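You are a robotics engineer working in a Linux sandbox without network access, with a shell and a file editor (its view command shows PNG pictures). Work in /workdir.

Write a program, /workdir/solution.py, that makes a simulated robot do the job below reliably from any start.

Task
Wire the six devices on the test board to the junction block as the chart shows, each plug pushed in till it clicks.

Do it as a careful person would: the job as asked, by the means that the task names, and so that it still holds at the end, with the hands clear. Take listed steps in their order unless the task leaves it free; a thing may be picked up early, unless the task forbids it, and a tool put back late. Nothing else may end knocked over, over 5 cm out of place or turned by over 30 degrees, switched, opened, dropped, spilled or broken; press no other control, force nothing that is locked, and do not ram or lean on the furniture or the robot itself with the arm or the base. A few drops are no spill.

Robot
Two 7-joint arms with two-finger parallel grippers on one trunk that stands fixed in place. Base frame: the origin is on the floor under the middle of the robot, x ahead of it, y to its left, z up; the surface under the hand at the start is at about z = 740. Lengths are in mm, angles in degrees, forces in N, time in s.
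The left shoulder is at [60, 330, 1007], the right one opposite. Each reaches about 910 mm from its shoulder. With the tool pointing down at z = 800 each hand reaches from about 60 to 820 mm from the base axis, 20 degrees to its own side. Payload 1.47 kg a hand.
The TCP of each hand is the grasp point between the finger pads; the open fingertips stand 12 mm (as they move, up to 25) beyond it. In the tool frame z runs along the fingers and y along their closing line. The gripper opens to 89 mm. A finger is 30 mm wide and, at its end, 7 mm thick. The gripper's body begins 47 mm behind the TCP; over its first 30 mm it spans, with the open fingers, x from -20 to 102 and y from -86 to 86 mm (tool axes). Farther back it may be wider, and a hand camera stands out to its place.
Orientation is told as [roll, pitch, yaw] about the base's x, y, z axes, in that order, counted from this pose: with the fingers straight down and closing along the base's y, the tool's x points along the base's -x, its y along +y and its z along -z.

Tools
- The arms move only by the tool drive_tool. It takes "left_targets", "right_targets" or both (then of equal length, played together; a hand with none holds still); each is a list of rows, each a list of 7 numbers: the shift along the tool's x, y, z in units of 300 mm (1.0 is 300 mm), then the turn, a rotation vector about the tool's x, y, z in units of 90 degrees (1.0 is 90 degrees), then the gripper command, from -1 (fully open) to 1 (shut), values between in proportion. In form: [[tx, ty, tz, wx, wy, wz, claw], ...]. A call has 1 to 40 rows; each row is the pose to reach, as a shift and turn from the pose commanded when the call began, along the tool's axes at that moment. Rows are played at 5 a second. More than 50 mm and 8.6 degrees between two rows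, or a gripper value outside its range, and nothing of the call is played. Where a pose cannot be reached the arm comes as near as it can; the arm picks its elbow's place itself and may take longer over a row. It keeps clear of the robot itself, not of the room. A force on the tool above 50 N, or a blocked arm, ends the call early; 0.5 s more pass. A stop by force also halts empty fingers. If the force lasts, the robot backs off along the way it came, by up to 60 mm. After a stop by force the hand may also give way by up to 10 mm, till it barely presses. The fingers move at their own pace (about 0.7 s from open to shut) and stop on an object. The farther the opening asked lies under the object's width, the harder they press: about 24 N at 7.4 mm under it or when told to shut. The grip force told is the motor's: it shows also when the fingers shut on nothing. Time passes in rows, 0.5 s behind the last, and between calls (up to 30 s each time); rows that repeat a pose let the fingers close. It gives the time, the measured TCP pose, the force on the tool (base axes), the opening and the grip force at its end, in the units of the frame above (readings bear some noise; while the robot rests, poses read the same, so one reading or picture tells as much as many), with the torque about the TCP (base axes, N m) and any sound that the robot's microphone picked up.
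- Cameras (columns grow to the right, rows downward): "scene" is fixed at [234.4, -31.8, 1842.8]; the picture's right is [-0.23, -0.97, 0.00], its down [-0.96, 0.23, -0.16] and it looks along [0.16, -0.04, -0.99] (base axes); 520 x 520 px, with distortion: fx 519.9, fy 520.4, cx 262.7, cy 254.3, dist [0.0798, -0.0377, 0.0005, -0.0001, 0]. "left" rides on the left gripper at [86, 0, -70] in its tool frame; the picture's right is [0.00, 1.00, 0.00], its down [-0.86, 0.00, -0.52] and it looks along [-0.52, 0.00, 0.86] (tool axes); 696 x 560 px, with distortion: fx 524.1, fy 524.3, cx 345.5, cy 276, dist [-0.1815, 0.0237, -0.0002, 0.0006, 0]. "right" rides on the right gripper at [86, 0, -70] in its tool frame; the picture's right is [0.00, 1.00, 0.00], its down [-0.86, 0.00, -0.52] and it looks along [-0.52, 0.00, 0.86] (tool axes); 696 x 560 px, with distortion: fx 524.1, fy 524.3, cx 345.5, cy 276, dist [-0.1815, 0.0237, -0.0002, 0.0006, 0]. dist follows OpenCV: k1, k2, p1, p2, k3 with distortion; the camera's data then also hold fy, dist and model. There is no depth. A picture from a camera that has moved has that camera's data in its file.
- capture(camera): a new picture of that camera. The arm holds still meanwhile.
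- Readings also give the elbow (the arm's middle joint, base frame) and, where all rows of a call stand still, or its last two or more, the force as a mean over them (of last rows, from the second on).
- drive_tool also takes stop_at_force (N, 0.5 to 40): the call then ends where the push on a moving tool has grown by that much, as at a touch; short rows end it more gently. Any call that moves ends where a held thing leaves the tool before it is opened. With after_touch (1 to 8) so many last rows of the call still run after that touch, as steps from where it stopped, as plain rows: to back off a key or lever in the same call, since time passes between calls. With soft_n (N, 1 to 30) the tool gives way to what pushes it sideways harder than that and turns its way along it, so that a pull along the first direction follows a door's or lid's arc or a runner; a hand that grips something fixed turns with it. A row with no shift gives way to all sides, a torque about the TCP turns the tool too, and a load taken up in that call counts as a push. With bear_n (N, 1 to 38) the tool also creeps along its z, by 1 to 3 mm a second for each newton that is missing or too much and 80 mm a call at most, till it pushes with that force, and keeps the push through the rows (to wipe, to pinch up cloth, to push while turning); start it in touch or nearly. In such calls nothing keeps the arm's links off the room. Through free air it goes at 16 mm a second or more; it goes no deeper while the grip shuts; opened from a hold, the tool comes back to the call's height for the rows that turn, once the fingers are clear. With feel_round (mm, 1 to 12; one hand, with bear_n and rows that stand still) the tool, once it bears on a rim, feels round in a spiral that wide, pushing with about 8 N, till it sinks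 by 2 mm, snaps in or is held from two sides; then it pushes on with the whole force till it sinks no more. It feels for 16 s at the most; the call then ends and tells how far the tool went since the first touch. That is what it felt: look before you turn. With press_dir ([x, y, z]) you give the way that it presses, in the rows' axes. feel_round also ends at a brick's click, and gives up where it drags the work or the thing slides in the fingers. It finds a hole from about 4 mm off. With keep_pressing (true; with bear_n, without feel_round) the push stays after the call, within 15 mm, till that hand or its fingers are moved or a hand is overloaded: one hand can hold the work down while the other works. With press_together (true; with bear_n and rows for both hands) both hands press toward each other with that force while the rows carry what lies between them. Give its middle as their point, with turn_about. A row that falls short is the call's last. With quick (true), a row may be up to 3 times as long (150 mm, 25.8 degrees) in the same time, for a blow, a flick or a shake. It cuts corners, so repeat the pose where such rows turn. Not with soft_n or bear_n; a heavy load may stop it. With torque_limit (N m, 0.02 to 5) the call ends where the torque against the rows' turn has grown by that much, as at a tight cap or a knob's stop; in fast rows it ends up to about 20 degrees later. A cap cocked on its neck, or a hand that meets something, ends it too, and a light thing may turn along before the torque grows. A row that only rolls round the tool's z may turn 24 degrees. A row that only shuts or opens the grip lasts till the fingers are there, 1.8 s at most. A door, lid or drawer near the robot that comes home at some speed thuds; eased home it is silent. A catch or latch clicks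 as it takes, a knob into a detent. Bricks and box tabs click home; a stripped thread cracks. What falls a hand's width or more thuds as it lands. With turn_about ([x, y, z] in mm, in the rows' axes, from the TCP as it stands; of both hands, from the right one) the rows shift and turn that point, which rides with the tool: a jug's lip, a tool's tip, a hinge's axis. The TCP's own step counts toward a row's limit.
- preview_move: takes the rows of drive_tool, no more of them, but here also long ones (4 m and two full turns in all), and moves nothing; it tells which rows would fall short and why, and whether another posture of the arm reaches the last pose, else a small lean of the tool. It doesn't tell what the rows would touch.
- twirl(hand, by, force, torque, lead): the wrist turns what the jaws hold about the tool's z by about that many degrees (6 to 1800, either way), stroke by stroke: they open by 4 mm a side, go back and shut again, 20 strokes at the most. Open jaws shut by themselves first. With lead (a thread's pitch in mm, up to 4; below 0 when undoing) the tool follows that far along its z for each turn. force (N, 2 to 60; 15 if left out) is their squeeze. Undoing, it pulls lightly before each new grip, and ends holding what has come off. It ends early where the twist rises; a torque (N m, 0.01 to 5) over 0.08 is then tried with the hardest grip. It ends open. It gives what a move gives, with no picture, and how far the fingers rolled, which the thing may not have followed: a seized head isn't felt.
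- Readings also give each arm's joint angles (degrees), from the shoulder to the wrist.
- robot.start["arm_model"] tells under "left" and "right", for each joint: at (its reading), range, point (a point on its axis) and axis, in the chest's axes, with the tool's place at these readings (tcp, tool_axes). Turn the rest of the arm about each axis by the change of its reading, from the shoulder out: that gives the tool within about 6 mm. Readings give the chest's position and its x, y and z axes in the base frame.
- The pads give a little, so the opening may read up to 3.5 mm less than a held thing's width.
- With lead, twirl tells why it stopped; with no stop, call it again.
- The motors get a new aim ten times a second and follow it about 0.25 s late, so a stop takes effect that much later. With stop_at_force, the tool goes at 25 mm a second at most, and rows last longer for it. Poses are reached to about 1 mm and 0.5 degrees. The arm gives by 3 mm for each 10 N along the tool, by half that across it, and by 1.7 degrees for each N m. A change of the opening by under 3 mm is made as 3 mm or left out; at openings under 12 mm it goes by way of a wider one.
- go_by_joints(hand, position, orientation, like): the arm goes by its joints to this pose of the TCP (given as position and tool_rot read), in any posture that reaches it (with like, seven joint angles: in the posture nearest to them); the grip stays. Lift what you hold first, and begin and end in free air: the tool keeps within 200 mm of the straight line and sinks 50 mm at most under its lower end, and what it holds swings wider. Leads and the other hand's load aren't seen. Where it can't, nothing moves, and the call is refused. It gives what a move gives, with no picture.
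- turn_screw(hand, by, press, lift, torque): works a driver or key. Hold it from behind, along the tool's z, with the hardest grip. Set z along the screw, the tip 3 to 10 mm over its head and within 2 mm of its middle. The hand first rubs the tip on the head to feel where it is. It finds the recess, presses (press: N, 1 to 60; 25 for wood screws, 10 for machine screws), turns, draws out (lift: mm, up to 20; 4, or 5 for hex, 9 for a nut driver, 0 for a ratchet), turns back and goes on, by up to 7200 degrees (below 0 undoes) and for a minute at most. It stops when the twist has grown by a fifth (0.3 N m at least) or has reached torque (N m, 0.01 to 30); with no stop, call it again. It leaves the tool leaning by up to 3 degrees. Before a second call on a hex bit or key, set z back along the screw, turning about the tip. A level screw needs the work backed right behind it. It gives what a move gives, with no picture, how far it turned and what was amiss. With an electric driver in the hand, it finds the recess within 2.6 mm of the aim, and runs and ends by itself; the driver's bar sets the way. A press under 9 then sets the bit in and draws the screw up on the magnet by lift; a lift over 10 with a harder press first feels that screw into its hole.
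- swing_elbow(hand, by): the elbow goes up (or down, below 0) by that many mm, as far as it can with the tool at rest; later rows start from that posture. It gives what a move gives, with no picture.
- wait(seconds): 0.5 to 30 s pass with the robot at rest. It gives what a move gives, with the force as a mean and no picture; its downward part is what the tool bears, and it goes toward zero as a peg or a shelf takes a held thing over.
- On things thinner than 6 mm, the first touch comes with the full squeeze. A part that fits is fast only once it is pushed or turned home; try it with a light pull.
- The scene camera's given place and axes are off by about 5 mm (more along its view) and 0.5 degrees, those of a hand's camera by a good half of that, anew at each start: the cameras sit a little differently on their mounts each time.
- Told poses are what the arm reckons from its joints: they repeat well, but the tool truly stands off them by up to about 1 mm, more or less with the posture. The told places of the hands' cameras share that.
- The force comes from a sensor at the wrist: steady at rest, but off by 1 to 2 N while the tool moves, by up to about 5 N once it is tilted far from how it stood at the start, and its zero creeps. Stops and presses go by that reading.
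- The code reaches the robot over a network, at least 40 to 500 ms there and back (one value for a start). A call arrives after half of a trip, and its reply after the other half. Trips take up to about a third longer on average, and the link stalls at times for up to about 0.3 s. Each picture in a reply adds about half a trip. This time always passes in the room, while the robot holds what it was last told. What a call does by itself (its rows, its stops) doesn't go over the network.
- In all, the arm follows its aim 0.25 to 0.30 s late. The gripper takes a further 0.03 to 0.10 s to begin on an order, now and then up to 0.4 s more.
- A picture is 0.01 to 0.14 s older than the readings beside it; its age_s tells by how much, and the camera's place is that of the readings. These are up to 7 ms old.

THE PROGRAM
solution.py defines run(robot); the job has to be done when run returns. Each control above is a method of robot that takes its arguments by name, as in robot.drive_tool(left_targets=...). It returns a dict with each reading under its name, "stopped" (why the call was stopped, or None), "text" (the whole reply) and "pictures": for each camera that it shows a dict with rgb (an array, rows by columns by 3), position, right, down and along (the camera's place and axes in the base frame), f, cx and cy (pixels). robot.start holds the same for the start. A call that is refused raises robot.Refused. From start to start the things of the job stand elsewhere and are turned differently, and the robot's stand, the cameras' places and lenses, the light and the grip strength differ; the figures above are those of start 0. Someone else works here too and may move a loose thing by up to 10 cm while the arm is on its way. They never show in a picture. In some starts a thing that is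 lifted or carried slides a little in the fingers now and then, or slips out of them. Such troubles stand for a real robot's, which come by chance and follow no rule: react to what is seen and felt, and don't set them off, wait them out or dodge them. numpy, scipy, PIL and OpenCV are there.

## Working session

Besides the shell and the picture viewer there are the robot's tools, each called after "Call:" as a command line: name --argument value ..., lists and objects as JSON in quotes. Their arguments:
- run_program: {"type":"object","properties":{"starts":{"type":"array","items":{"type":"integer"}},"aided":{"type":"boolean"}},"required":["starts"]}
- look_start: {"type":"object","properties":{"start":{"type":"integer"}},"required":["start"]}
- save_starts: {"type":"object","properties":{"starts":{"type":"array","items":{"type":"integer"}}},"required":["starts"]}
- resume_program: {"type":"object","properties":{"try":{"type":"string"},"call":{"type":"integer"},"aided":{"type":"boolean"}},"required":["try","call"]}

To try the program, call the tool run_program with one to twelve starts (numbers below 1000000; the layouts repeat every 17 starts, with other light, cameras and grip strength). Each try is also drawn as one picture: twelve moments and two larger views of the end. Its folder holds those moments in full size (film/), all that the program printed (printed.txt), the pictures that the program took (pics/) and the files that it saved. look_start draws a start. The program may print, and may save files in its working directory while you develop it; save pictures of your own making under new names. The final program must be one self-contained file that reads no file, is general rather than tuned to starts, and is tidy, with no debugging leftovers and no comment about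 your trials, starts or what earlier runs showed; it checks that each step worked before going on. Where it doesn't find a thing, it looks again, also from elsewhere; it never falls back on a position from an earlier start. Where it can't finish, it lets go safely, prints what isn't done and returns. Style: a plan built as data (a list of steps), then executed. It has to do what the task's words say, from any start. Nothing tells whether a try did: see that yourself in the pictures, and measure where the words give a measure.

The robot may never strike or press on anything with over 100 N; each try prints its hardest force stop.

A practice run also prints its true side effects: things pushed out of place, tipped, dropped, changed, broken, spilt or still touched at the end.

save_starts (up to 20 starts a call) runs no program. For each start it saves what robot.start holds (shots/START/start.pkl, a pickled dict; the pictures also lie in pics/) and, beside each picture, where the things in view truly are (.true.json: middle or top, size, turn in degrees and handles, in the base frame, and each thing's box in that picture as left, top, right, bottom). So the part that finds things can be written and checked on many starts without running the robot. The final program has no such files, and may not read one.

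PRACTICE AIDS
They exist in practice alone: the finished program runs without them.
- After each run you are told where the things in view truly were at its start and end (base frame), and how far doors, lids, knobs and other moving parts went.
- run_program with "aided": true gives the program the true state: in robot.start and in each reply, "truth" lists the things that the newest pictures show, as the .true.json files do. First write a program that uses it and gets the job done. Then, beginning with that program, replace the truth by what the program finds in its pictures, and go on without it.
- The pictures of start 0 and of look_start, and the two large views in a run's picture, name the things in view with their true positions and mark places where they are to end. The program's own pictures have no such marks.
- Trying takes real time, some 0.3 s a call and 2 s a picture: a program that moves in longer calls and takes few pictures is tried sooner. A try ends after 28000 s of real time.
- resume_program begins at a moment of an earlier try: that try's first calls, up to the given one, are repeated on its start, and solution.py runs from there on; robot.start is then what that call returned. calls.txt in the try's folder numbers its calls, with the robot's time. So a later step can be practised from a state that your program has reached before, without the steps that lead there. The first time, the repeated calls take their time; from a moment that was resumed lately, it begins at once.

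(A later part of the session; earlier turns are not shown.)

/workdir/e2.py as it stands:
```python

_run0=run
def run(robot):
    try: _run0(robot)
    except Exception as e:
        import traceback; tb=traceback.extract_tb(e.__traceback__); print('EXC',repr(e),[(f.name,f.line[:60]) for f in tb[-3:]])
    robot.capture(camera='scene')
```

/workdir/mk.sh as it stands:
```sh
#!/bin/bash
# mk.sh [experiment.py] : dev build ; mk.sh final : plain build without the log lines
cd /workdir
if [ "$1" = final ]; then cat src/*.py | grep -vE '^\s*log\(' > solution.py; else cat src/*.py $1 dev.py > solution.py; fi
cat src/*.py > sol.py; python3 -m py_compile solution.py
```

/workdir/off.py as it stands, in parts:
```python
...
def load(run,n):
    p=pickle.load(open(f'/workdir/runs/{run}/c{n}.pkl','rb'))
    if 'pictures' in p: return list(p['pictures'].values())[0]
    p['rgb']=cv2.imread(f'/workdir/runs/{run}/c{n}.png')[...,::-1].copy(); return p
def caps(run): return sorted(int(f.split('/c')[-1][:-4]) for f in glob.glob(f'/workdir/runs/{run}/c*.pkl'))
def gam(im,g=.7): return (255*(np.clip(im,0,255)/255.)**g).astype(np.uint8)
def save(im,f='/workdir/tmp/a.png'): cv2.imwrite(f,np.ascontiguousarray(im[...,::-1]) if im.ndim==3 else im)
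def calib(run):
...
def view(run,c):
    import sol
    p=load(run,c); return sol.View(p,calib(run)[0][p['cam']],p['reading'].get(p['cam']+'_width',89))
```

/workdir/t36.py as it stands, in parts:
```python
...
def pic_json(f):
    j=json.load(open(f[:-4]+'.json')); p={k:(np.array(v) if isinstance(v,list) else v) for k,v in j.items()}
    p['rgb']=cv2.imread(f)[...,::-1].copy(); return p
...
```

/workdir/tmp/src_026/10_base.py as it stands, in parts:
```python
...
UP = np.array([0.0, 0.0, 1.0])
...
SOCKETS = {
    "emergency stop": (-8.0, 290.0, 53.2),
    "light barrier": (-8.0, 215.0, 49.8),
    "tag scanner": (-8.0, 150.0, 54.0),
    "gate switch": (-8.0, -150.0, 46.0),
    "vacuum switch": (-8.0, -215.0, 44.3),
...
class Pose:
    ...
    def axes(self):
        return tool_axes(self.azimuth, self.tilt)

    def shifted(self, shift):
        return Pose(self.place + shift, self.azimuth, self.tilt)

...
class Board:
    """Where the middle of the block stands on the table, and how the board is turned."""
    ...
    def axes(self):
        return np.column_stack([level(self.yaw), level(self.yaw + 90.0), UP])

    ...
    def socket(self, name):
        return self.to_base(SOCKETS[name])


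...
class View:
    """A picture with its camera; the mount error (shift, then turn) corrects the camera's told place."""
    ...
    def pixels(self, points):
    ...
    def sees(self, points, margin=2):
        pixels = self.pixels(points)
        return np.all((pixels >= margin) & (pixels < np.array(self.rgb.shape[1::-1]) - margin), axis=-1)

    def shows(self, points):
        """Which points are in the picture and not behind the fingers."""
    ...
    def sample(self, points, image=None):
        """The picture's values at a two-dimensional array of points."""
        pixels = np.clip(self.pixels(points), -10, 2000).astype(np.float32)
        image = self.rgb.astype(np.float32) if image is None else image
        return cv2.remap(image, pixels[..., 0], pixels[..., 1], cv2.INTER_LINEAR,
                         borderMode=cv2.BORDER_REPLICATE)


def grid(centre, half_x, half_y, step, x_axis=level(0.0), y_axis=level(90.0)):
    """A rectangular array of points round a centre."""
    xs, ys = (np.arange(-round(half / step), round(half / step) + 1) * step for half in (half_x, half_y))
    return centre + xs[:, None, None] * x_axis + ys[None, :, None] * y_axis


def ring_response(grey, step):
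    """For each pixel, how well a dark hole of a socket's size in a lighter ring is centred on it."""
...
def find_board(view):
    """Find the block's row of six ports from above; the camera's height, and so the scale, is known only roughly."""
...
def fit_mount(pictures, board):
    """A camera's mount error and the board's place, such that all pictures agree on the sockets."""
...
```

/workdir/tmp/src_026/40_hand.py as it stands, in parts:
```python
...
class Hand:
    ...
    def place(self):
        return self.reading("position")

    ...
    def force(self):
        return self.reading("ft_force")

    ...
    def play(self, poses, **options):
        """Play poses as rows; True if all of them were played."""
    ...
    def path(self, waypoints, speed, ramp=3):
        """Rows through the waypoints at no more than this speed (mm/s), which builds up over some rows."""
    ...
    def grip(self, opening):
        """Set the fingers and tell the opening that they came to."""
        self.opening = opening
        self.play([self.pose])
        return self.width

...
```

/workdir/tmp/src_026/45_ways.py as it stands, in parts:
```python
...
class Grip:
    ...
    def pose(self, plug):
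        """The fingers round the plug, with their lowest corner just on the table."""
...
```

Call:
run_program --starts '[60,61,62,63,64,65,66,67,68,69]'

```text
start 60: the program ran to its end; ended at 1218 s after 544 calls; force stops 0; side effects: none; picture: runs/026_start60/film.png
truly, at the start (base frame, mm): yellow lead middle [544.0, 290.0, 743.0]; yellow plug middle [470.0, 402.0, 747.0], turned 25.0 degrees; yellow plug middle [509.0, 419.0, 747.0], turned -156.0 degrees; grey lead middle [450.0, -150.0, 743.0]; grey plug middle [435.0, -17.0, 747.0], turned 177.0 degrees; grey plug middle [477.0, -19.0, 747.0], turned 175.0 degrees; grey lead middle [479.0, -419.0, 743.0]; grey plug middle [429.0, -295.0, 747.0], turned -167.0 degrees; grey plug middle [469.0, -285.0, 747.0], turned -168.0 degrees; yellow lead middle [573.0, 120.0, 743.0]; yellow plug middle [529.0, 229.0, 747.0], turned 39.0 degrees; yellow plug middle [562.0, 255.0, 747.0], turned 34.0 degrees; grey lead middle [579.0, -131.0, 743.0]; grey plug middle [554.0, -11.0, 747.0], turned -157.0 degrees; grey plug middle [568.0, 7.0, 748.0], turned 168.0 degrees; grey lead middle [577.0, -395.0, 743.0]
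truly, at the end (base frame, mm): yellow lead middle [727.0, 118.0, 831.0]; yellow plug middle [668.0, 1.0, 795.0], turned 13.0 degrees; yellow plug middle [660.0, 240.0, 809.0], turned -105.0 degrees; grey lead middle [732.0, -218.0, 837.0]; grey plug middle [668.0, -135.0, 795.0], turned 22.0 degrees; grey plug middle [659.0, -264.0, 799.0], turned -42.0 degrees; grey lead middle [663.0, -247.0, 806.0]; grey plug middle [660.0, -340.0, 799.0], turned -39.0 degrees; grey plug middle [669.0, -101.0, 795.0], turned -62.0 degrees; yellow lead middle [720.0, -105.0, 872.0]; yellow plug middle [667.0, -33.0, 795.0], turned 31.0 degrees; yellow plug middle [660.0, -200.0, 801.0], turned 169.0 degrees; grey lead middle [679.0, 62.0, 874.0]; grey plug middle [659.0, 165.0, 805.0], turned 20.0 degrees; grey plug middle [668.0, -67.0, 795.0], turned -115.0 degrees; grey lead middle [738.0, 75.0, 865.0]
wire the signal lamp: the right hand did not arrive (stopped in row 5 (right hand): the held thing left the tool; the commanded pose is now the measured one)
wire the vacuum switch: the grey plug is not where it should be
wire the vacuum switch: the grey plug is not where it should be
All six devices are wired.

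start 61: the program ran to its end; ended at 912 s after 458 calls; force stops 0; side effects: none; picture: runs/026_start61/film.png
truly, at the start (base frame, mm): yellow lead middle [390.0, 229.0, 743.0]; yellow plug middle [364.0, 361.0, 747.0], turned 4.0 degrees; yellow plug middle [406.0, 363.0, 747.0], turned -178.0 degrees; grey lead middle [299.0, -146.0, 743.0]; grey plug middle [294.0, -12.0, 747.0], turned 173.0 degrees; grey plug middle [335.0, -17.0, 747.0], turned 171.0 degrees; grey lead middle [271.0, -458.0, 743.0]; grey plug middle [284.0, -324.0, 747.0], turned 165.0 degrees; grey plug middle [324.0, -334.0, 747.0], turned 165.0 degrees; yellow lead middle [432.0, 228.0, 744.0]; yellow plug middle [472.0, 356.0, 747.0], turned -26.0 degrees; yellow plug middle [511.0, 337.0, 747.0], turned -26.0 degrees; grey lead middle [400.0, -142.0, 743.0]; grey plug middle [400.0, -7.0, 747.0], turned 171.0 degrees; grey plug middle [442.0, -14.0, 747.0], turned 169.0 degrees; grey lead middle [424.0, -408.0, 743.0]
truly, at the end (base frame, mm): yellow lead middle [505.0, -230.0, 815.0]; yellow plug middle [510.0, -249.0, 802.0], turned -26.0 degrees; yellow plug middle [517.0, -84.0, 795.0], turned -150.0 degrees; grey lead middle [557.0, 2.0, 872.0]; grey plug middle [509.0, 115.0, 805.0], turned 24.0 degrees; grey plug middle [517.0, -117.0, 796.0], turned -29.0 degrees; grey lead middle [555.0, -275.0, 875.0]; grey plug middle [518.0, -151.0, 795.0], turned 81.0 degrees; grey plug middle [510.0, -390.0, 800.0], turned -34.0 degrees; yellow lead middle [559.0, 76.0, 861.0]; yellow plug middle [510.0, 190.0, 809.0], turned 46.0 degrees; yellow plug middle [518.0, -49.0, 795.0], turned -84.0 degrees; grey lead middle [587.0, 31.0, 826.0]; grey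 plug middle [517.0, -15.0, 795.0], turned 27.0 degrees; grey plug middle [510.0, 50.0, 809.0], turned -122.0 degrees; grey lead middle [588.0, -263.0, 835.0]
wire the emergency stop: the yellow plug is not where it should be
Not plugged in: vacuum switch.

start 62: the program ran to its end; ended at 899 s after 428 calls; force stops 1, the hardest at 57 N; side effects: none; picture: runs/026_start62/film.png
truly, at the start (base frame, mm): yellow lead middle [420.0, 148.0, 743.0]; yellow plug middle [335.0, 252.0, 747.0], turned 32.0 degrees; yellow plug middle [371.0, 273.0, 747.0], turned -150.0 degrees; grey lead middle [351.0, -241.0, 743.0]; grey plug middle [318.0, -111.0, 747.0], turned -175.0 degrees; grey plug middle [360.0, -107.0, 747.0], turned -177.0 degrees; grey lead middle [368.0, -552.0, 745.0]; grey plug middle [317.0, -425.0, 748.0], turned -43.0 degrees; grey plug middle [375.0, -431.0, 747.0], turned 166.0 degrees; yellow lead middle [451.0, 150.0, 747.0]; yellow plug middle [525.0, 234.0, 747.0], turned -35.0 degrees; yellow plug middle [555.0, 245.0, 747.0], turned 162.0 degrees; grey lead middle [475.0, -154.0, 743.0]; grey plug middle [421.0, -43.0, 747.0], turned -145.0 degrees; grey plug middle [455.0, -19.0, 747.0], turned 37.0 degrees; grey lead middle [453.0, -462.0, 743.0]
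truly, at the end (base frame, mm): yellow lead middle [599.0, 18.0, 878.0]; yellow plug middle [559.0, 139.0, 810.0], turned 32.0 degrees; yellow plug middle [568.0, -99.0, 795.0], turned -80.0 degrees; grey lead middle [603.0, -39.0, 885.0]; grey plug middle [559.0, 65.0, 805.0], turned 41.0 degrees; grey plug middle [568.0, -167.0, 795.0], turned -31.0 degrees; grey lead middle [607.0, -320.0, 844.0]; grey plug middle [569.0, -201.0, 796.0], turned 85.0 degrees; grey plug middle [560.0, -440.0, 799.0], turned 158.0 degrees; yellow lead middle [616.0, -216.0, 845.0]; yellow plug middle [560.0, -300.0, 801.0], turned -21.0 degrees; yellow plug middle [569.0, -133.0, 795.0], turned 141.0 degrees; grey lead middle [627.0, -47.0, 813.0]; grey plug middle [567.0, -65.0, 795.0], turned 14.0 degrees; grey plug middle [560.0, 0.0, 809.0], turned -107.0 degrees; grey lead middle [637.0, -308.0, 854.0]
wire the gate switch: the left hand did not arrive (stopped in row 8 (left hand): the force on the tool passed its limit at 57 N (the readings are from after the stop); the commanded pose is now the measured one)
All six devices are wired.

start 63: the program ran to its end; ended at 1172 s after 520 calls; force stops 0; side effects: none; picture: runs/026_start63/film.png
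truly, at the start (base frame, mm): yellow lead middle [409.0, 357.0, 743.0]; yellow plug middle [420.0, 487.0, 747.0], turned -6.0 degrees; yellow plug middle [462.0, 483.0, 747.0], turned 173.0 degrees; grey lead middle [333.0, -148.0, 743.0]; grey plug middle [341.0, -14.0, 747.0], turned 168.0 degrees; grey plug middle [382.0, -23.0, 747.0], turned 166.0 degrees; grey lead middle [393.0, -393.0, 743.0]; grey plug middle [351.0, -266.0, 747.0], turned -171.0 degrees; grey plug middle [393.0, -259.0, 747.0], turned -172.0 degrees; yellow lead middle [422.0, 190.0, 743.0]; yellow plug middle [446.0, 322.0, 747.0], turned -19.0 degrees; yellow plug middle [486.0, 308.0, 747.0], turned 160.0 degrees; grey lead middle [451.0, -146.0, 743.0]; grey plug middle [437.0, -36.0, 747.0], turned -156.0 degrees; grey plug middle [475.0, -19.0, 747.0], turned -156.0 degrees; grey lead middle [489.0, -387.0, 743.0]
truly, at the end (base frame, mm): yellow lead middle [606.0, 175.0, 873.0]; yellow plug middle [559.0, 290.0, 809.0], turned 37.0 degrees; yellow plug middle [568.0, 51.0, 795.0], turned -84.0 degrees; grey lead middle [636.0, -158.0, 856.0]; grey plug middle [568.0, -85.0, 795.0], turned 20.0 degrees; grey plug middle [560.0, -215.0, 799.0], turned -23.0 degrees; grey lead middle [577.0, -198.0, 823.0]; grey plug middle [568.0, -51.0, 795.0], turned 84.0 degrees; grey plug middle [559.0, -289.0, 799.0], turned -34.0 degrees; yellow lead middle [632.0, -66.0, 854.0]; yellow plug middle [569.0, 17.0, 796.0], turned 13.0 degrees; yellow plug middle [560.0, -150.0, 801.0], turned -70.0 degrees; grey lead middle [624.0, 84.0, 815.0]; grey plug middle [568.0, 85.0, 795.0], turned 16.0 degrees; grey plug middle [560.0, 150.0, 809.0], turned 15.0 degrees; grey lead middle [615.0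, 98.0, 863.0]
wire the gate switch: the yellow plug is not where it should be
wire the light barrier: the grey plug is not where it should be
All six devices are wired.

start 64: the program ran to its end; ended at 857 s after 461 calls; force stops 0; side effects: none; picture: runs/026_start64/film.png
truly, at the start (base frame, mm): yellow lead middle [306.0, 201.0, 743.0]; yellow plug middle [269.0, 330.0, 747.0], turned 7.0 degrees; yellow plug middle [311.0, 335.0, 747.0], turned -174.0 degrees; grey lead middle [280.0, -105.0, 743.0]; grey plug middle [277.0, 30.0, 747.0], turned 172.0 degrees; grey plug middle [319.0, 24.0, 747.0], turned 170.0 degrees; grey lead middle [279.0, -483.0, 744.0]; grey plug middle [285.0, -347.0, 747.0], turned -12.0 degrees; grey plug middle [326.0, -358.0, 748.0], turned -36.0 degrees; yellow lead middle [416.0, 79.0, 743.0]; yellow plug middle [374.0, 207.0, 747.0], turned 10.0 degrees; yellow plug middle [416.0, 214.0, 747.0], turned -171.0 degrees; grey lead middle [391.0, -193.0, 743.0]; grey plug middle [372.0, -73.0, 747.0], turned 175.0 degrees; grey plug middle [414.0, -76.0, 747.0], turned -5.0 degrees; grey lead middle [344.0, -409.0, 743.0]
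truly, at the end (base frame, mm): yellow lead middle [574.0, -173.0, 871.0]; yellow plug middle [518.0, -83.0, 795.0], turned 54.0 degrees; yellow plug middle [509.0, -250.0, 801.0], turned -33.0 degrees; grey lead middle [581.0, 21.0, 820.0]; grey plug middle [517.0, -15.0, 795.0], turned 15.0 degrees; grey plug middle [510.0, 50.0, 809.0], turned -136.0 degrees; grey lead middle [545.0, -271.0, 820.0]; grey plug middle [509.0, -315.0, 803.0], turned 72.0 degrees; grey plug middle [518.0, -185.0, 795.0], turned -26.0 degrees; yellow lead middle [563.0, 74.0, 858.0]; yellow plug middle [509.0, 190.0, 809.0], turned 21.0 degrees; yellow plug middle [518.0, -49.0, 795.0], turned -86.0 degrees; grey lead middle [536.0, 12.0, 880.0]; grey plug middle [509.0, 114.0, 805.0], turned 25.0 degrees; grey plug middle [517.0, -117.0, 795.0], turned 0.0 degrees; grey lead middle [518.0, -305.0, 823.0]
wire the emergency stop: the yellow plug is not where it should be
All six devices are wired.

start 65: the program ran to its end; ended at 972 s after 431 calls; force stops 0; side effects: none; picture: runs/026_start65/film.png
truly, at the start (base frame, mm): yellow lead middle [316.0, 98.0, 743.0]; yellow plug middle [332.0, 231.0, 747.0], turned -16.0 degrees; yellow plug middle [372.0, 220.0, 747.0], turned 164.0 degrees; grey lead middle [414.0, -152.0, 748.0]; grey plug middle [339.0, -42.0, 747.0], turned -158.0 degrees; grey plug middle [378.0, -27.0, 747.0], turned -158.0 degrees; grey lead middle [359.0, -491.0, 756.0]; grey plug middle [323.0, -363.0, 747.0], turned -165.0 degrees; grey plug middle [361.0, -359.0, 748.0], turned -175.0 degrees; yellow lead middle [491.0, 185.0, 743.0]; yellow plug middle [547.0, 257.0, 747.0], turned 7.0 degrees; yellow plug middle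 [589.0, 261.0, 747.0], turned -176.0 degrees; grey lead middle [383.0, -249.0, 743.0]; grey plug middle [415.0, -118.0, 747.0], turned 157.0 degrees; grey plug middle [453.0, -134.0, 747.0], turned 145.0 degrees; grey lead middle [468.0, -530.0, 746.0]
truly, at the end (base frame, mm): yellow lead middle [611.0, 24.0, 872.0]; yellow plug middle [559.0, 140.0, 809.0], turned 36.0 degrees; yellow plug middle [568.0, -99.0, 795.0], turned -55.0 degrees; grey lead middle [638.0, 1.0, 835.0]; grey plug middle [568.0, -65.0, 795.0], turned 14.0 degrees; grey plug middle [560.0, 0.0, 809.0], turned -12.0 degrees; grey lead middle [620.0, -316.0, 888.0]; grey plug middle [567.0, -235.0, 796.0], turned 25.0 degrees; grey plug middle [560.0, -365.0, 799.0], turned -135.0 degrees; yellow lead middle [584.0, -227.0, 818.0]; yellow plug middle [568.0, -134.0, 795.0], turned 25.0 degrees; yellow plug middle [560.0, -300.0, 801.0], turned 136.0 degrees; grey lead middle [563.0, -15.0, 844.0]; grey plug middle [560.0, 65.0, 805.0], turned 19.0 degrees; grey plug middle [568.0, -167.0, 795.0], turned -108.0 degrees; grey lead middle [607.0, -328.0, 869.0]
Not plugged in: light barrier.

start 66: the program ran to its end; ended at 803 s after 455 calls; force stops 0; side effects: none; picture: runs/026_start66/film.png
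truly, at the start (base frame, mm): yellow lead middle [251.0, 214.0, 743.0]; yellow plug middle [271.0, 347.0, 747.0], turned -18.0 degrees; yellow plug middle [311.0, 333.0, 747.0], turned -18.0 degrees; grey lead middle [264.0, -59.0, 743.0]; grey plug middle [288.0, 73.0, 747.0], turned -16.0 degrees; grey plug middle [328.0, 59.0, 747.0], turned -18.0 degrees; grey lead middle [327.0, -345.0, 743.0]; grey plug middle [272.0, -223.0, 747.0], turned -165.0 degrees; grey plug middle [314.0, -211.0, 747.0], turned 28.0 degrees; yellow lead middle [381.0, 179.0, 743.0]; yellow plug middle [365.0, 273.0, 747.0], turned 10.0 degrees; yellow plug middle [407.0, 279.0, 747.0], turned -171.0 degrees; grey lead middle [363.0, -18.0, 743.0]; grey plug middle [390.0, 113.0, 748.0], turned 151.0 degrees; grey plug middle [430.0, 98.0, 747.0], turned 156.0 degrees; grey lead middle [343.0, -364.0, 746.0]
truly, at the end (base frame, mm): yellow lead middle [578.0, -79.0, 856.0]; yellow plug middle [518.0, 17.0, 795.0], turned 48.0 degrees; yellow plug middle [510.0, -150.0, 801.0], turned -15.0 degrees; grey lead middle [519.0, 82.0, 839.0]; grey plug middle [518.0, -17.0, 796.0], turned 9.0 degrees; grey plug middle [509.0, 214.0, 805.0], turned -140.0 degrees; grey lead middle [587.0, -162.0, 851.0]; grey plug middle [518.0, -85.0, 795.0], turned 24.0 degrees; grey plug middle [509.0, -214.0, 799.0], turned -25.0 degrees; yellow lead middle [548.0, 164.0, 842.0]; yellow plug middle [509.0, 289.0, 809.0], turned 27.0 degrees; yellow plug middle [518.0, 51.0, 796.0], turned -5.0 degrees; grey lead middle [559.0, 174.0, 831.0]; grey plug middle [517.0, 85.0, 796.0], turned 16.0 degrees; grey plug middle [509.0, 150.0, 809.0], turned -47.0 degrees; grey lead middle [565.0, -173.0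, 847.0]
wire the light barrier: the grey plug is not where it should be
All six devices are wired.

start 67: the program ran to its end; ended at 1219 s after 624 calls; force stops 0; side effects: none; picture: runs/026_start67/film.png
truly, at the start (base frame, mm): yellow lead middle [399.0, 135.0, 743.0]; yellow plug middle [382.0, 248.0, 747.0], turned -15.0 degrees; yellow plug middle [423.0, 237.0, 747.0], turned 164.0 degrees; grey lead middle [436.0, -78.0, 743.0]; grey plug middle [379.0, 44.0, 747.0], turned -164.0 degrees; grey plug middle [419.0, 55.0, 748.0], turned 28.0 degrees; grey lead middle [427.0, -346.0, 743.0]; grey plug middle [366.0, -227.0, 747.0], turned -162.0 degrees; grey plug middle [406.0, -214.0, 747.0], turned -163.0 degrees; yellow lead middle [503.0, 247.0, 743.0]; yellow plug middle [458.0, 370.0, 747.0], turned 18.0 degrees; yellow plug middle [498.0, 383.0, 747.0], turned -162.0 degrees; grey lead middle [534.0, -160.0, 749.0]; grey plug middle [502.0, -38.0, 747.0], turned -160.0 degrees; grey plug middle [541.0, -24.0, 747.0], turned -160.0 degrees; grey lead middle [532.0, -376.0, 743.0]
truly, at the end (base frame, mm): yellow lead middle [633.0, -143.0, 829.0]; yellow plug middle [618.0, -34.0, 795.0], turned 22.0 degrees; yellow plug middle [610.0, -200.0, 801.0], turned -39.0 degrees; grey lead middle [685.0, -211.0, 812.0]; grey plug middle [610.0, -265.0, 799.0], turned 64.0 degrees; grey plug middle [618.0, -135.0, 795.0], turned -34.0 degrees; grey lead middle [601.0, -255.0, 803.0]; grey plug middle [618.0, -101.0, 795.0], turned 25.0 degrees; grey plug middle [610.0, -339.0, 799.0], turned -43.0 degrees; yellow lead middle [671.0, 122.0, 853.0]; yellow plug middle [610.0, 239.0, 810.0], turned 36.0 degrees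; yellow plug middle [618.0, 1.0, 795.0], turned -51.0 degrees; grey lead middle [678.0, 68.0, 827.0]; grey plug middle [618.0, 35.0, 795.0], turned 9.0 degrees; grey plug middle [611.0, 101.0, 809.0], turned -78.0 degrees; grey lead middle [648.0, 53.0, 883.0]
wire the vacuum switch: the grey plug is not where it should be
wire the light barrier: the grey plug does not lie free
wire the light barrier: the grey plug does not lie free
All six devices are wired.

start 68: the program ran to its end; ended at 994 s after 538 calls; force stops 0; side effects: none; picture: runs/026_start68/film.png
truly, at the start (base frame, mm): yellow lead middle [425.0, 204.0, 744.0]; yellow plug middle [433.0, 334.0, 747.0], turned -10.0 degrees; yellow plug middle [475.0, 327.0, 747.0], turned 170.0 degrees; grey lead middle [343.0, -214.0, 744.0]; grey plug middle [319.0, -84.0, 747.0], turned 8.0 degrees; grey plug middle [343.0, -81.0, 747.0], turned 4.0 degrees; grey lead middle [356.0, -508.0, 743.0]; grey plug middle [343.0, -374.0, 747.0], turned 176.0 degrees; grey plug middle [385.0, -377.0, 747.0], turned 176.0 degrees; yellow lead middle [367.0, 134.0, 743.0]; yellow plug middle [417.0, 259.0, 747.0], turned -26.0 degrees; yellow plug middle [453.0, 237.0, 747.0], turned 148.0 degrees; grey lead middle [399.0, -210.0, 744.0]; grey plug middle [456.0, -89.0, 747.0], turned -29.0 degrees; grey plug middle [484.0, -107.0, 747.0], turned -34.0 degrees; grey lead middle [498.0, -522.0, 743.0]
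truly, at the end (base frame, mm): yellow lead middle [630.0, 19.0, 818.0]; yellow plug middle [568.0, -100.0, 795.0], turned 28.0 degrees; yellow plug middle [560.0, 140.0, 809.0], turned -36.0 degrees; grey lead middle [595.0, -46.0, 885.0]; grey plug middle [567.0, -167.0, 796.0], turned 67.0 degrees; grey plug middle [560.0, 65.0, 805.0], turned -138.0 degrees; grey lead middle [613.0, -326.0, 849.0]; grey plug middle [568.0, -201.0, 795.0], turned 17.0 degrees; grey plug middle [560.0, -440.0, 800.0], turned -34.0 degrees; yellow lead middle [616.0, -226.0, 883.0]; yellow plug middle [568.0, -133.0, 795.0], turned 53.0 degrees; yellow plug middle [560.0, -300.0, 801.0], turned -25.0 degrees; grey lead middle [577.0, 35.0, 837.0]; grey plug middle [560.0, 0.0, 809.0], turned 45.0 degrees; grey plug middle [568.0, -65.0, 795.0], turned -168.0 degrees; grey lead middle [625.0, -298.0, 850.0]
wire the tag scanner: the grey plug is not where it should be
wire the light barrier: the fingers did not come down on the table
All six devices are wired.

start 69: the program ran to its end; ended at 908 s after 417 calls; force stops 0; side effects: none; picture: runs/026_start69/film.png
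truly, at the start (base frame, mm): yellow lead middle [379.0, 338.0, 743.0]; yellow plug middle [322.0, 459.0, 747.0], turned 17.0 degrees; yellow plug middle [363.0, 471.0, 747.0], turned -164.0 degrees; grey lead middle [296.0, -19.0, 743.0]; grey plug middle [294.0, 115.0, 747.0], turned 172.0 degrees; grey plug middle [336.0, 109.0, 747.0], turned 170.0 degrees; grey lead middle [317.0, -315.0, 743.0]; grey plug middle [300.0, -182.0, 747.0], turned 178.0 degrees; grey plug middle [342.0, -183.0, 747.0], turned 177.0 degrees; yellow lead middle [449.0, 339.0, 745.0]; yellow plug middle [452.0, 433.0, 747.0], turned 40.0 degrees; yellow plug middle [485.0, 458.0, 747.0], turned -143.0 degrees; grey lead middle [381.0, -82.0, 744.0]; grey plug middle [373.0, 27.0, 747.0], turned 146.0 degrees; grey plug middle [408.0, 4.0, 747.0], turned -33.0 degrees; grey lead middle [430.0, -298.0, 743.0]
truly, at the end (base frame, mm): yellow lead middle [561.0, 175.0, 870.0]; yellow plug middle [509.0, 290.0, 810.0], turned 40.0 degrees; yellow plug middle [518.0, 51.0, 795.0], turned -24.0 degrees; grey lead middle [592.0, 139.0, 833.0]; grey plug middle [517.0, 85.0, 795.0], turned 18.0 degrees; grey plug middle [509.0, 150.0, 809.0], turned -7.0 degrees; grey lead middle [549.0, -173.0, 878.0]; grey plug middle [518.0, -51.0, 795.0], turned 76.0 degrees; grey plug middle [509.0, -289.0, 799.0], turned -36.0 degrees; yellow lead middle [495.0, -41.0, 802.0]; yellow plug middle [510.0, -150.0, 802.0], turned 163.0 degrees; yellow plug middle [517.0, 17.0, 795.0], turned 28.0 degrees; grey lead middle [565.0, -148.0, 842.0]; grey plug middle [518.0, -85.0, 795.0], turned 21.0 degrees; grey plug middle [509.0, -215.0, 799.0], turned -38.0 degrees; grey lead middle [562.0, 97.0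, 863.0]
wire the emergency stop: the left hand did not arrive (stopped in row 5 (left hand): the held thing left the tool; the commanded pose is now the measured one)
All six devices are wired.
```

```bash
cd /workdir; export OMP_NUM_THREADS=1; cat > t43.py <<'E'
from off import *; from sol import *; from t36 import pic_json
def pics(run): return sorted([f for f in glob.glob(f'runs/{run}/pics/*.png') if '/000_' not in f],key=lambda f:int(f.split('/')[-1].split('_')[0]))
def cal(run):
    import os
    f=f'runs/{run}/calib.pk'
    if not os.path.exists(f):
        ps=[pic_json(f) for f in pics(run)[:12]]; k=0
        while (b:=find_board(View(ps[k]))) is None: k+=1
        m={}; m['right'],b=fit_mount(ps[k+1:k+5],b); m['left'],b=fit_mount(ps[k+5:k+9],b); pickle.dump((m,b.origin,b.yaw),open(f,'wb'))
    m,o,y=pickle.load(open(f,'rb')); return m,Board(o,y)
def vw(f,m): return View(pic_json(f),m[f[:-4].split('_')[-1]])
def crop(v,p,h=40,z=3):
    x,y=v.pixels(p); return cv2.resize(cv2.getRectSubPix(np.ascontiguousarray(gam(v.rgb)),(2*h,2*h),(float(x),float(y))),None,fx=z,fy=z,interpolation=cv2.INTER_CUBIC)
def ring_score(view,expected,search):
    step,border=.25,28
    points = grid(expected, search + border * step, search + border * step, step)
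    return ring_response(view.sample(points).mean(axis=-1), step)[border:-border, border:-border].max()
if __name__=='__main__':
    out=[]
    for run,s,k in (('026_start61','vacuum switch',(-3,-1)),('026_start65','light barrier',(-4,-2)),('026_start64','vacuum switch',(-3,-1))):
        m,b=cal(run)
        for i in k:
            v=vw(pics(run)[i],m); out.append(crop(v,b.socket(s)+10*UP,36,3)); print(run,pics(run)[i][-14:],round(ring_score(v,b.socket(s),2),2))
    save(np.hstack(out))
E
python3 t43.py
```

```text
026_start61 /504_right.png 0.59
026_start61 /511_right.png 0.62
026_start65 s/476_left.png 0.53
026_start65 s/482_left.png 0.65
026_start64 /506_right.png 0.48
026_start64 /513_right.png 0.41
```

View /workdir/tmp/a.png

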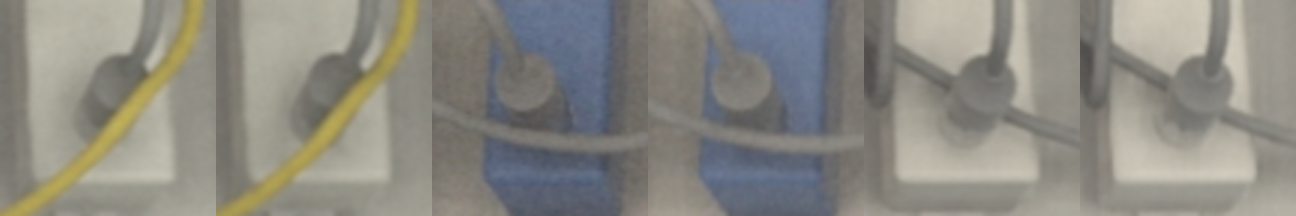

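```bash
cd /workdir; export OMP_NUM_THREADS=1; cat > t44.py <<'E'
# depth at snap vs true seat height
from off import *; from sol import *; import re,sys
Z={'emergency stop':809.3,'light barrier':805.0,'tag scanner':809.0,'gate switch':801.1,'vacuum switch':799.1,'signal lamp':799.2}
rows=[]
for d in sorted(sum((glob.glob(f'runs/{a}_*') for a in sys.argv[1:]),[])):
    run=d.split('/')[1]; L=open(d+'/log.txt').read().split('\n'); m,b=calib(run); C=caps(run)
    T={c:pickle.load(open(f'{d}/c{c}.pkl','rb'))['truth'] for c in C}
    for i,l in enumerate(L):
        if l.startswith('RING'): s=re.match(r'RING ([a-z 0-9]+?) (\[|None)',l)[1]; P=[]
        if l.startswith('PUSH'): P.append([float(x) for x in re.findall(r'-?\d+\.?\d*',l)])
        if 'snap' in l and L[i+1].startswith('PUSH'):
            v=[float(x) for x in re.findall(r'-?\d+\.?\d*',L[i+1])]; n=int(l.split()[0])
            z=lambda l: float(re.findall(r'\[([^\]]*)\]',l)[0].split()[2])
            relaxed=v[4]+z(L[i+2])-z(l); q=b.socket(s)+16*UP; H=[]
            for c in C:
                if c>n:
                    H+=[(t['centre'][2]-Z.get(s,795.2),t.get('tilt')) for t in T[c] if 'plug' in t['name'] and np.linalg.norm(t['centre']-q)<9]
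            rows.append((run[:3]+run[9:],n,s[:6],(P+[v])[0][4],v[4],round(relaxed,1),v[7],round(H[0][0],1) if H else None,round(H[-1][0],1) if H else None,round(max(h[0] for h in H),1) if H else None))
A=np.array([r[3:7] for r in rows]); print(len(A)); 
for k,x in (('first',A[:,0]),('snap',A[:,1]),('relaxed',A[:,2]),('travel',A[:,2]-A[:,0])): print(k,np.percentile(x,[0,2,10,50,90,98,100]))
print('shallowest:'); [print(*r) for r in sorted(rows,key=lambda r:-r[5])[:8]]
print('highest:'); [print(*r) for r in sorted([r for r in rows if r[9] is not None],key=lambda r:-r[9])[:10]]
E
timeout 550 python3 t44.py 020 022 025
```

```text
259
first [-5.7  -4.88 -3.9  -2.5  -1.1  -0.2   1.1 ]
snap [-13.8  -12.1  -11.1   -9.2   -7.48  -6.4   -4.7 ]
relaxed [-13.7  -12.1  -11.12  -9.3   -7.6   -6.5   -4.8 ]
travel [-8.8  -8.28 -7.6  -7.   -5.8  -5.3  -4.9 ]
shallowest:
02035 120 port 2 1.1 -4.7 -4.8 13.7 -0.2 -0.2 -0.2
02037 115 emerge 0.1 -5.3 -5.1 12.4 -0.3 -0.3 -0.3
02031 124 signal 0.2 -4.9 -5.2 8.9 0.8 0.8 0.8
02035 304 port 4 0.1 -5.4 -5.5 10.3 -0.2 -0.2 -0.2
02538 431 port 3 -0.4 -6.2 -6.3 12.9 -0.2 -0.2 -0.2
02035 240 port 3 -0.2 -6.4 -6.5 13.5 -0.2 -0.2 -0.2
02245 64 signal -0.5 -6.4 -6.5 12.2 -0.2 -0.2 -0.2
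02238 98 port 5 -0.9 -6.6 -6.7 13.5 -0.2 -0.2 -0.2
highest:
02234 376 tag sc -2.5 -9.4 -9.6 12.6 0.0 2.0 2.0
02544 459 port 4 -3.1 -9.0 -9.3 9.4 1.8 1.8 1.8
02544 629 port 4 -4.4 -10.2 -9.5 23.7 1.8 1.8 1.8
02555 76 signal -2.9 -9.8 -9.9 12.4 -0.2 1.8 1.8
02555 125 port 5 -1.8 -8.2 -8.4 11.8 -0.2 1.8 1.8
02538 132 emerge -1.7 -8.9 -8.8 12.9 -0.3 1.7 1.7
02030 606 tag sc -2.5 -9.0 -9.3 9.1 1.0 1.0 1.0
02240 377 tag sc -2.3 -7.8 -8.0 8.6 1.0 1.0 1.0
02029 307 gate s -1.9 -7.7 -7.9 8.7 0.9 0.9 0.9
02031 281 vacuum -2.0 -7.4 -7.5 9.1 0.9 0.9 0.9
```

```bash
cd /workdir; export OMP_NUM_THREADS=1; cat > t45.py <<'E'
from t43 import *; import sys
run,s=sys.argv[1:3]; m,b=cal(run); out=[]; q=b.socket(s)
for f in pics(run)[10:]:
    v=vw(f,m); d=np.linalg.norm(v.place-q)
    if v.sees(q,25) and d<float(sys.argv[3]):
        h=int(36*524/d); im=cv2.resize(crop(v,q+12*UP,h,1),(190,190),interpolation=cv2.INTER_CUBIC); cv2.putText(im,f.split('/')[-1][:5]+' %d'%d,(2,12),0,.45,(255,0,0),1); out.append(im)
out=out[int(sys.argv[4]):int(sys.argv[4])+21]
while len(out)%7: out.append(out[0]*0)
save(np.vstack([np.hstack(out[i:i+7]) for i in range(0,len(out),7)]))
E
python3 t45.py 026_start64 "vacuum switch" 480 3
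```

```text
(no output)
```

View /workdir/tmp/a.png

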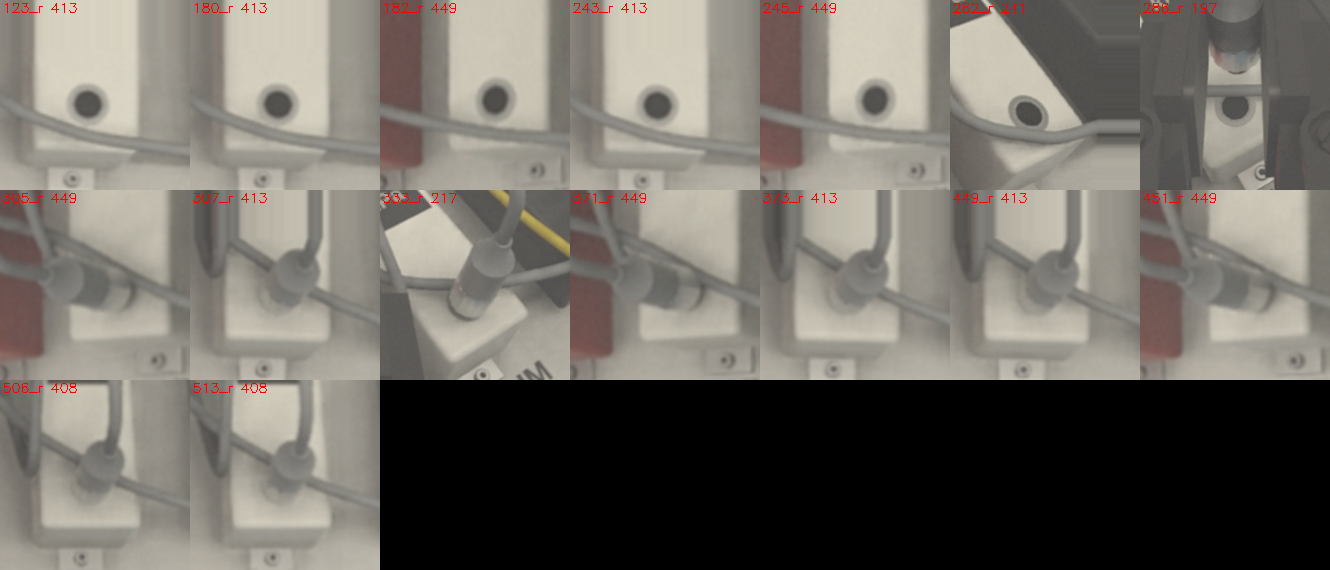

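```bash
cd /workdir; export OMP_NUM_THREADS=1; grep -nE "EMPTY|pop|TROUBLE" runs/02[025]_*/log.txt | grep -vE "TROUBLE" | sed -E 's/ j \[[^]]*\]//; s/runs.//; s/.log.txt//' | grep -E "EMPTY|pop" | awk '{print $1,$2,$NF}' | grep -v "unplug<begin_again" | head; grep -E "^(54[0-9]|55[0-2]) |^AGAIN|^CHOOSE|^EMPTY" runs/025_start44/log.txt | sed -E 's/ j \[[^]]*\]//' | cut -c1-140 | tail -17; cat > e10.py <<'E'

def back_off(hand, socket):
    R=hand.robot; q=hand.board.socket(socket)+16*UP
    def tz(tag):
        r=R.capture(camera=hand.side); t=min((t for t in r['truth'] if 'plug' in t['name']),key=lambda t:np.linalg.norm(t['centre']-q))
        print(tag,'z%.1f F'%hand.place[2],hand.force.round(1),t['centre'],t.get('tilt'),hand.sounds[-12:]); hand.sounds=''
    tz('seated'); x=hand.pose.axes[:,0]; base=hand.pose
    for d in (3,4.5,6,7.5,9,10.5):
        hand.play([base.shifted(d*x)]*3); tz(d)
    hand.play([base.shifted(4*x)]*3); tz('back')
    hand.grip(22.); tz('open'); hand.reply=R.wait(seconds=10); tz('later')
    raise RuntimeError('done')
E
cat e2.py >> e10.py; ./mk.sh e10.py
```

```text
025_start44:654:544 lay_and_plug_in<begin_again pop']
025_start44:832:EMPTY port 3
025_start44:837:EMPTY gate switch
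AGAIN Link(device='light barrier', colour='grey', port='port 4') port 4 [ 395.9 -317.9] -126
540 touch<unplug R t1136/2530 [ 495.4 -108.5  808.5] [  0  70 160] F [-2.3 -0.5  2.2] w 23.6 
541 grip<shut_on R t1137/2537 [ 495.8 -108.8  808.2] [  1  70 161] F [-2.8 -1.8  3.5] w 14.8 
542 unplug<begin_again R t1141/2557 [ 496.  -108.6  857.4] [  1  70 161] F [ 1.   0.3 -8.9] w 14.8 ['heard: pop']
543 unplug<begin_again R t1143/2570 [ 510.  -113.2  923.2] [  0  50 160] F [ 0.3 -0.7 -0.7] w 14.8 ['heard: pop']
544 lay_and_plug_in<begin_again R t1147/2593 [ 317.  -117.  1200.3] [   0   31 -176] F [ 0.7 -0.6 -0.7] w 14.8 ['heard: pop']
545 lay_and_plug_in<begin_again R t1150/2610 [ 287.8 -319.5 1199.4] [  0  50 160] F [ 0.1 -1.2 -0.8] w 14.8 
546 lay_and_plug_in<begin_again R t1152/2620 [ 288.3 -319.7 1164.9] [  0  50 160] F [ 0.3 -0.9 -0.6] w 14.8 
547 lay_and_plug_in<begin_again R t1156/2635 [ 305.9 -303.2 1135.5] [  0  50 160] F [0.7 1.3 0.7] w 14.8 
548 lay_and_plug_in<begin_again R t1160/2659 [ 509.7 -113.7  922.4] [  0  50 160] F [ 0.5 -0.6 -0.2] w 14.8 
549 plug_in<lay_and_plug_in R t1161/2663 [ 509.3 -113.2  922.3] [  0  50 160] F [ 0.8 -1.  -0.1] w 14.8 
550 plug_in<lay_and_plug_in R t1164/2675 [ 496.6 -108.4  859.5] [  0  70 160] F [ 0.5 -0.7  0.1] w 14.8 
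551 plug_in<lay_and_plug_in capture right
552 push_home<plug_in R t1166/2692 [ 498.9 -108.7  829. ] [  0  54 160] F [ 0.4 -1.   0.2] w 14.8 
EMPTY port 3
EMPTY gate switch
CHOOSE Link(device='gate switch', colour='yellow', port='port 3') right [ 344.5 -377.4] port 3 [ 345.1 -242.9] -142 -32 1
```

Call:
run_program --starts '[40]' --aided true

```text
start 40: the program ran to its end; ended at 139 s after 81 calls; force stops 0; side effects: none; picture: runs/027_start40/film.png
truly, at the start (base frame, mm): yellow lead middle [251.0, 175.0, 743.0]; yellow plug middle [272.0, 307.0, 747.0], turned -19.0 degrees; yellow plug middle [312.0, 294.0, 747.0], turned -19.0 degrees; grey lead middle [324.0, -135.0, 743.0]; grey plug middle [286.0, -7.0, 747.0], turned -172.0 degrees; grey plug middle [327.0, -1.0, 747.0], turned -174.0 degrees; grey lead middle [346.0, -336.0, 743.0]; grey plug middle [290.0, -215.0, 747.0], turned -164.0 degrees; grey plug middle [330.0, -203.0, 747.0], turned -165.0 degrees; yellow lead middle [424.0, 237.0, 743.0]; yellow plug middle [404.0, 345.0, 747.0], turned 32.0 degrees; yellow plug middle [405.0, 371.0, 747.0], turned 51.0 degrees; grey lead middle [404.0, -80.0, 743.0]; grey plug middle [406.0, 51.0, 747.0], turned 177.0 degrees; grey plug middle [447.0, 49.0, 747.0], turned -1.0 degrees; grey lead middle [420.0, -320.0, 744.0]
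truly, at the end (base frame, mm): yellow lead middle [251.0, 175.0, 743.0]; yellow plug middle [272.0, 307.0, 747.0], turned -19.0 degrees; yellow plug middle [312.0, 294.0, 747.0], turned -19.0 degrees; grey lead middle [324.0, -135.0, 743.0]; grey plug middle [286.0, -7.0, 747.0], turned -172.0 degrees; grey plug middle [327.0, -1.0, 747.0], turned -174.0 degrees; grey lead middle [346.0, -336.0, 743.0]; grey plug middle [290.0, -215.0, 747.0], turned -164.0 degrees; grey plug middle [330.0, -203.0, 747.0], turned -165.0 degrees; yellow lead middle [424.0, 237.0, 743.0]; yellow plug middle [404.0, 345.0, 747.0], turned 32.0 degrees; yellow plug middle [405.0, 371.0, 747.0], turned 51.0 degrees; grey lead middle [404.0, -80.0, 743.0]; grey plug middle [406.0, 51.0, 747.0], turned 177.0 degrees; grey plug middle [447.0, 49.0, 747.0], turned -1.0 degrees; grey lead middle [521.0, -437.0, 771.0]
seated z812.3 F [ 2.5  3.5 -0.3] [330.0, -203.0, 747.0] 90 heard: snap
3 z812.4 F [ 3.3  3.8 -7.2] [330.0, -203.0, 747.0] 90 
4.5 z812.7 F [ 3.2  3.8 -8.9] [330.0, -203.0, 747.0] 90 
6 z813.7 F [ 1.9  4.7 -9.1] [330.0, -203.0, 747.0] 90 
7.5 z814.9 F [ 1.7  5.1 -9.3] [330.0, -203.0, 747.0] 90 
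9 z820.6 F [-1.5  3.4  0. ] [330.0, -203.0, 747.0] 90 heard: pop
10.5 z821.6 F [0.4 1.1 0.3] [330.0, -203.0, 747.0] 90 
back z818.6 F [2.4 1.3 4.8] [330.0, -203.0, 747.0] 90 
open z818.6 F [0.4 1.5 0. ] [330.0, -203.0, 747.0] 90 
later z818.7 F [0.4 1.4 0.1] [330.0, -203.0, 747.0] 90 
EXC RuntimeError('done') [('begin', 'self.lay_and_plug_in(lay)'), ('lay_and_plug_in', 'back_off(hand, lay.socket)'), ('back_off', "raise RuntimeError('done')")]
```

```bash
cd /workdir; export OMP_NUM_THREADS=1; cat > t46.py <<'E'
from off import *; from sol import *; import sys,re
run,s=sys.argv[1:3]; m,b=calib(run); q=b.socket(s)+16*UP; last=None; L=open(f'runs/{run}/log.txt').read().split('\n'); out=[]; lc=0
for c in caps(run):
    p=pickle.load(open(f'runs/{run}/c{c}.pkl','rb'))
    for t in p['truth']:
        if 'plug' in t['name'] and np.linalg.norm(t['centre']-q)<12:
            k=(t['centre'][2],t.get('tilt'))
            if k!=last: out.append(f'{lc}-{c}:{k[0]:.0f}/{k[1]}'); last=k
            lc=c
print(run,s,' '.join(out))
print('   ',' '.join(f"{L[i-2].split()[0]}:{l[5:11]}" for i,l in enumerate(L) if l.startswith('RING')))
E
python3 t46.py 022_start34 "tag scanner"; python3 t46.py 025_start55 "signal lamp"; python3 t46.py 025_start55 "port 5" | head -1; python3 t46.py 025_start38 "emergency stop"; python3 t46.py 025_start44 "port 4"
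```

```text
022_start34 tag scanner 0-390:809/0 486-501:811/5 524-539:811/4
    52:signal 91:port 5 129:port 2 150:emerge 186:vacuum 207:port 6 245:gate s 254:gate s 277:port 3 289:port 3 327:port 1 369:tag sc 390:port 1 456:light  501:port 4 524:light 
025_start55 signal lamp 0-166:799/1 166-697:800/5 697-710:800/4 710-737:801/5
    68:signal 117:port 5 154:emerge 196:emerge 216:port 2 254:vacuum 299:port 6 320:vacuum 387:gate s 410:port 3 451:port 1 477:tag sc 529:port 4 617:port 4 636:port 4 647:port 4 657:port 4 723:light  767:light  790:port 4
025_start55 port 5 0-154:795/0 469-565:797/4 576-593:797/3
025_start38 emergency stop 0-162:809/2 256-267:811/5 473-481:811/4
    68:signal 88:port 5 123:emerge 149:port 2 198:vacuum 234:port 6 304:port 3 378:gate s 400:port 3 411:port 3 423:port 3 460:port 1 481:tag sc 520:light  540:port 4
025_start44 port 4 0-716:797/1
    51:signal 78:port 5 116:port 2 151:emerge 207:port 6 229:vacuum 283:port 3 341:gate s 361:port 3 398:port 1 418:tag sc 454:port 4 551:port 4 563:port 4 573:port 4 586:port 4 597:port 4 618:port 4 658:light  703:port 3 727:gate s
```

```bash
cd /workdir; export OMP_NUM_THREADS=1; cat > t47.py <<'E'
from t43 import *
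S=[];E=[]
for d in sorted(glob.glob('runs/02[36]_*')):
    run=d.split('/')[1]
    if run=='023_start57': continue
    m,b=cal(run)
    for f in pics(run)[-2:]:
        v=vw(f,m); side=1 if 'left' in f else -1
        S+=[(round(float(ring_score(v,b.socket(s),2)),2),run[9:],s[:6]) for s in SOCKETS if SOCKETS[s][1]*side>0]
    for f in pics(run)[10:14]:
        v=vw(f,m); E+=[ring_score(v,b.socket(s),2) for s in SOCKETS if v.sees(b.socket(s),40) and v.shows(b.socket(s))]
print(sorted(S)[-10:],len(S)); print(np.percentile(E,[0,2,5,10,50]),len(E))
E
python3 t47.py; python3 - <<'E'
from t43 import *
run='026_start62'; m,b=cal(run)
C=[l.split() for l in open(f'runs/{run}/calls.txt')]; cap=[c for c in C if c[3]=='capture']
for f,c in zip(pics(run),cap):
    if 430<float(c[1])<640:
        v=vw(f,m); print(f.split('/')[-1][:-4],c[0],c[1],v.place.round(),end=' | ')
E
ls runs/026_start62/film | tr '\n' ' '
```

```text
[(0.51, '58', 'port 5'), (0.51, '69', 'vacuum'), (0.52, '58', 'port 4'), (0.52, '61', 'port 4'), (0.53, '50', 'vacuum'), (0.54, '68', 'vacuum'), (0.56, '54', 'vacuum'), (0.62, '61', 'vacuum'), (0.65, '65', 'light '), (0.96, '55', 'light ')] 228
[0.91 0.94 0.96 0.96 0.98] 90
249_left 207 431.7 [ 485.  271. 1175.] | 252_left 210 438.4 [ 513.  202. 1026.] | 268_left 225 475.2 [ 484.  271. 1175.] | 270_left 227 479.3 [ 454.   -8. 1175.] | 274_right 230 485.8 [ 451. -287. 1166.] | 276_right 232 489.1 [ 480. -567. 1166.] | 279_right 235 496.1 [ 417.   56. 1017.] | 293_right 248 520.2 [ 464.   34. 1015.] | 307_right 261 556.8 [ 516. -269.  962.] | 321_right 274 580.2 [ 447. -449. 1016.] | 329_right 282 598.7 [ 520. -112.  955.] | 345_right 297 625.6 [ 480. -567. 1165.] | 347_right 299 628.8 [ 450. -287. 1165.] | 350_left 302 635.1 [ 455.   -8. 1175.] | 353_left 304 639.1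 [ 484.  271. 1175.] | 00_0s.png 01_36s.png 02_65s.png 03_107s.png 04_157s.png 05_223s.png 06_277s.png 07_387s.png 08_543s.png 09_711s.png 10_790s.png 11_899s.png 
```

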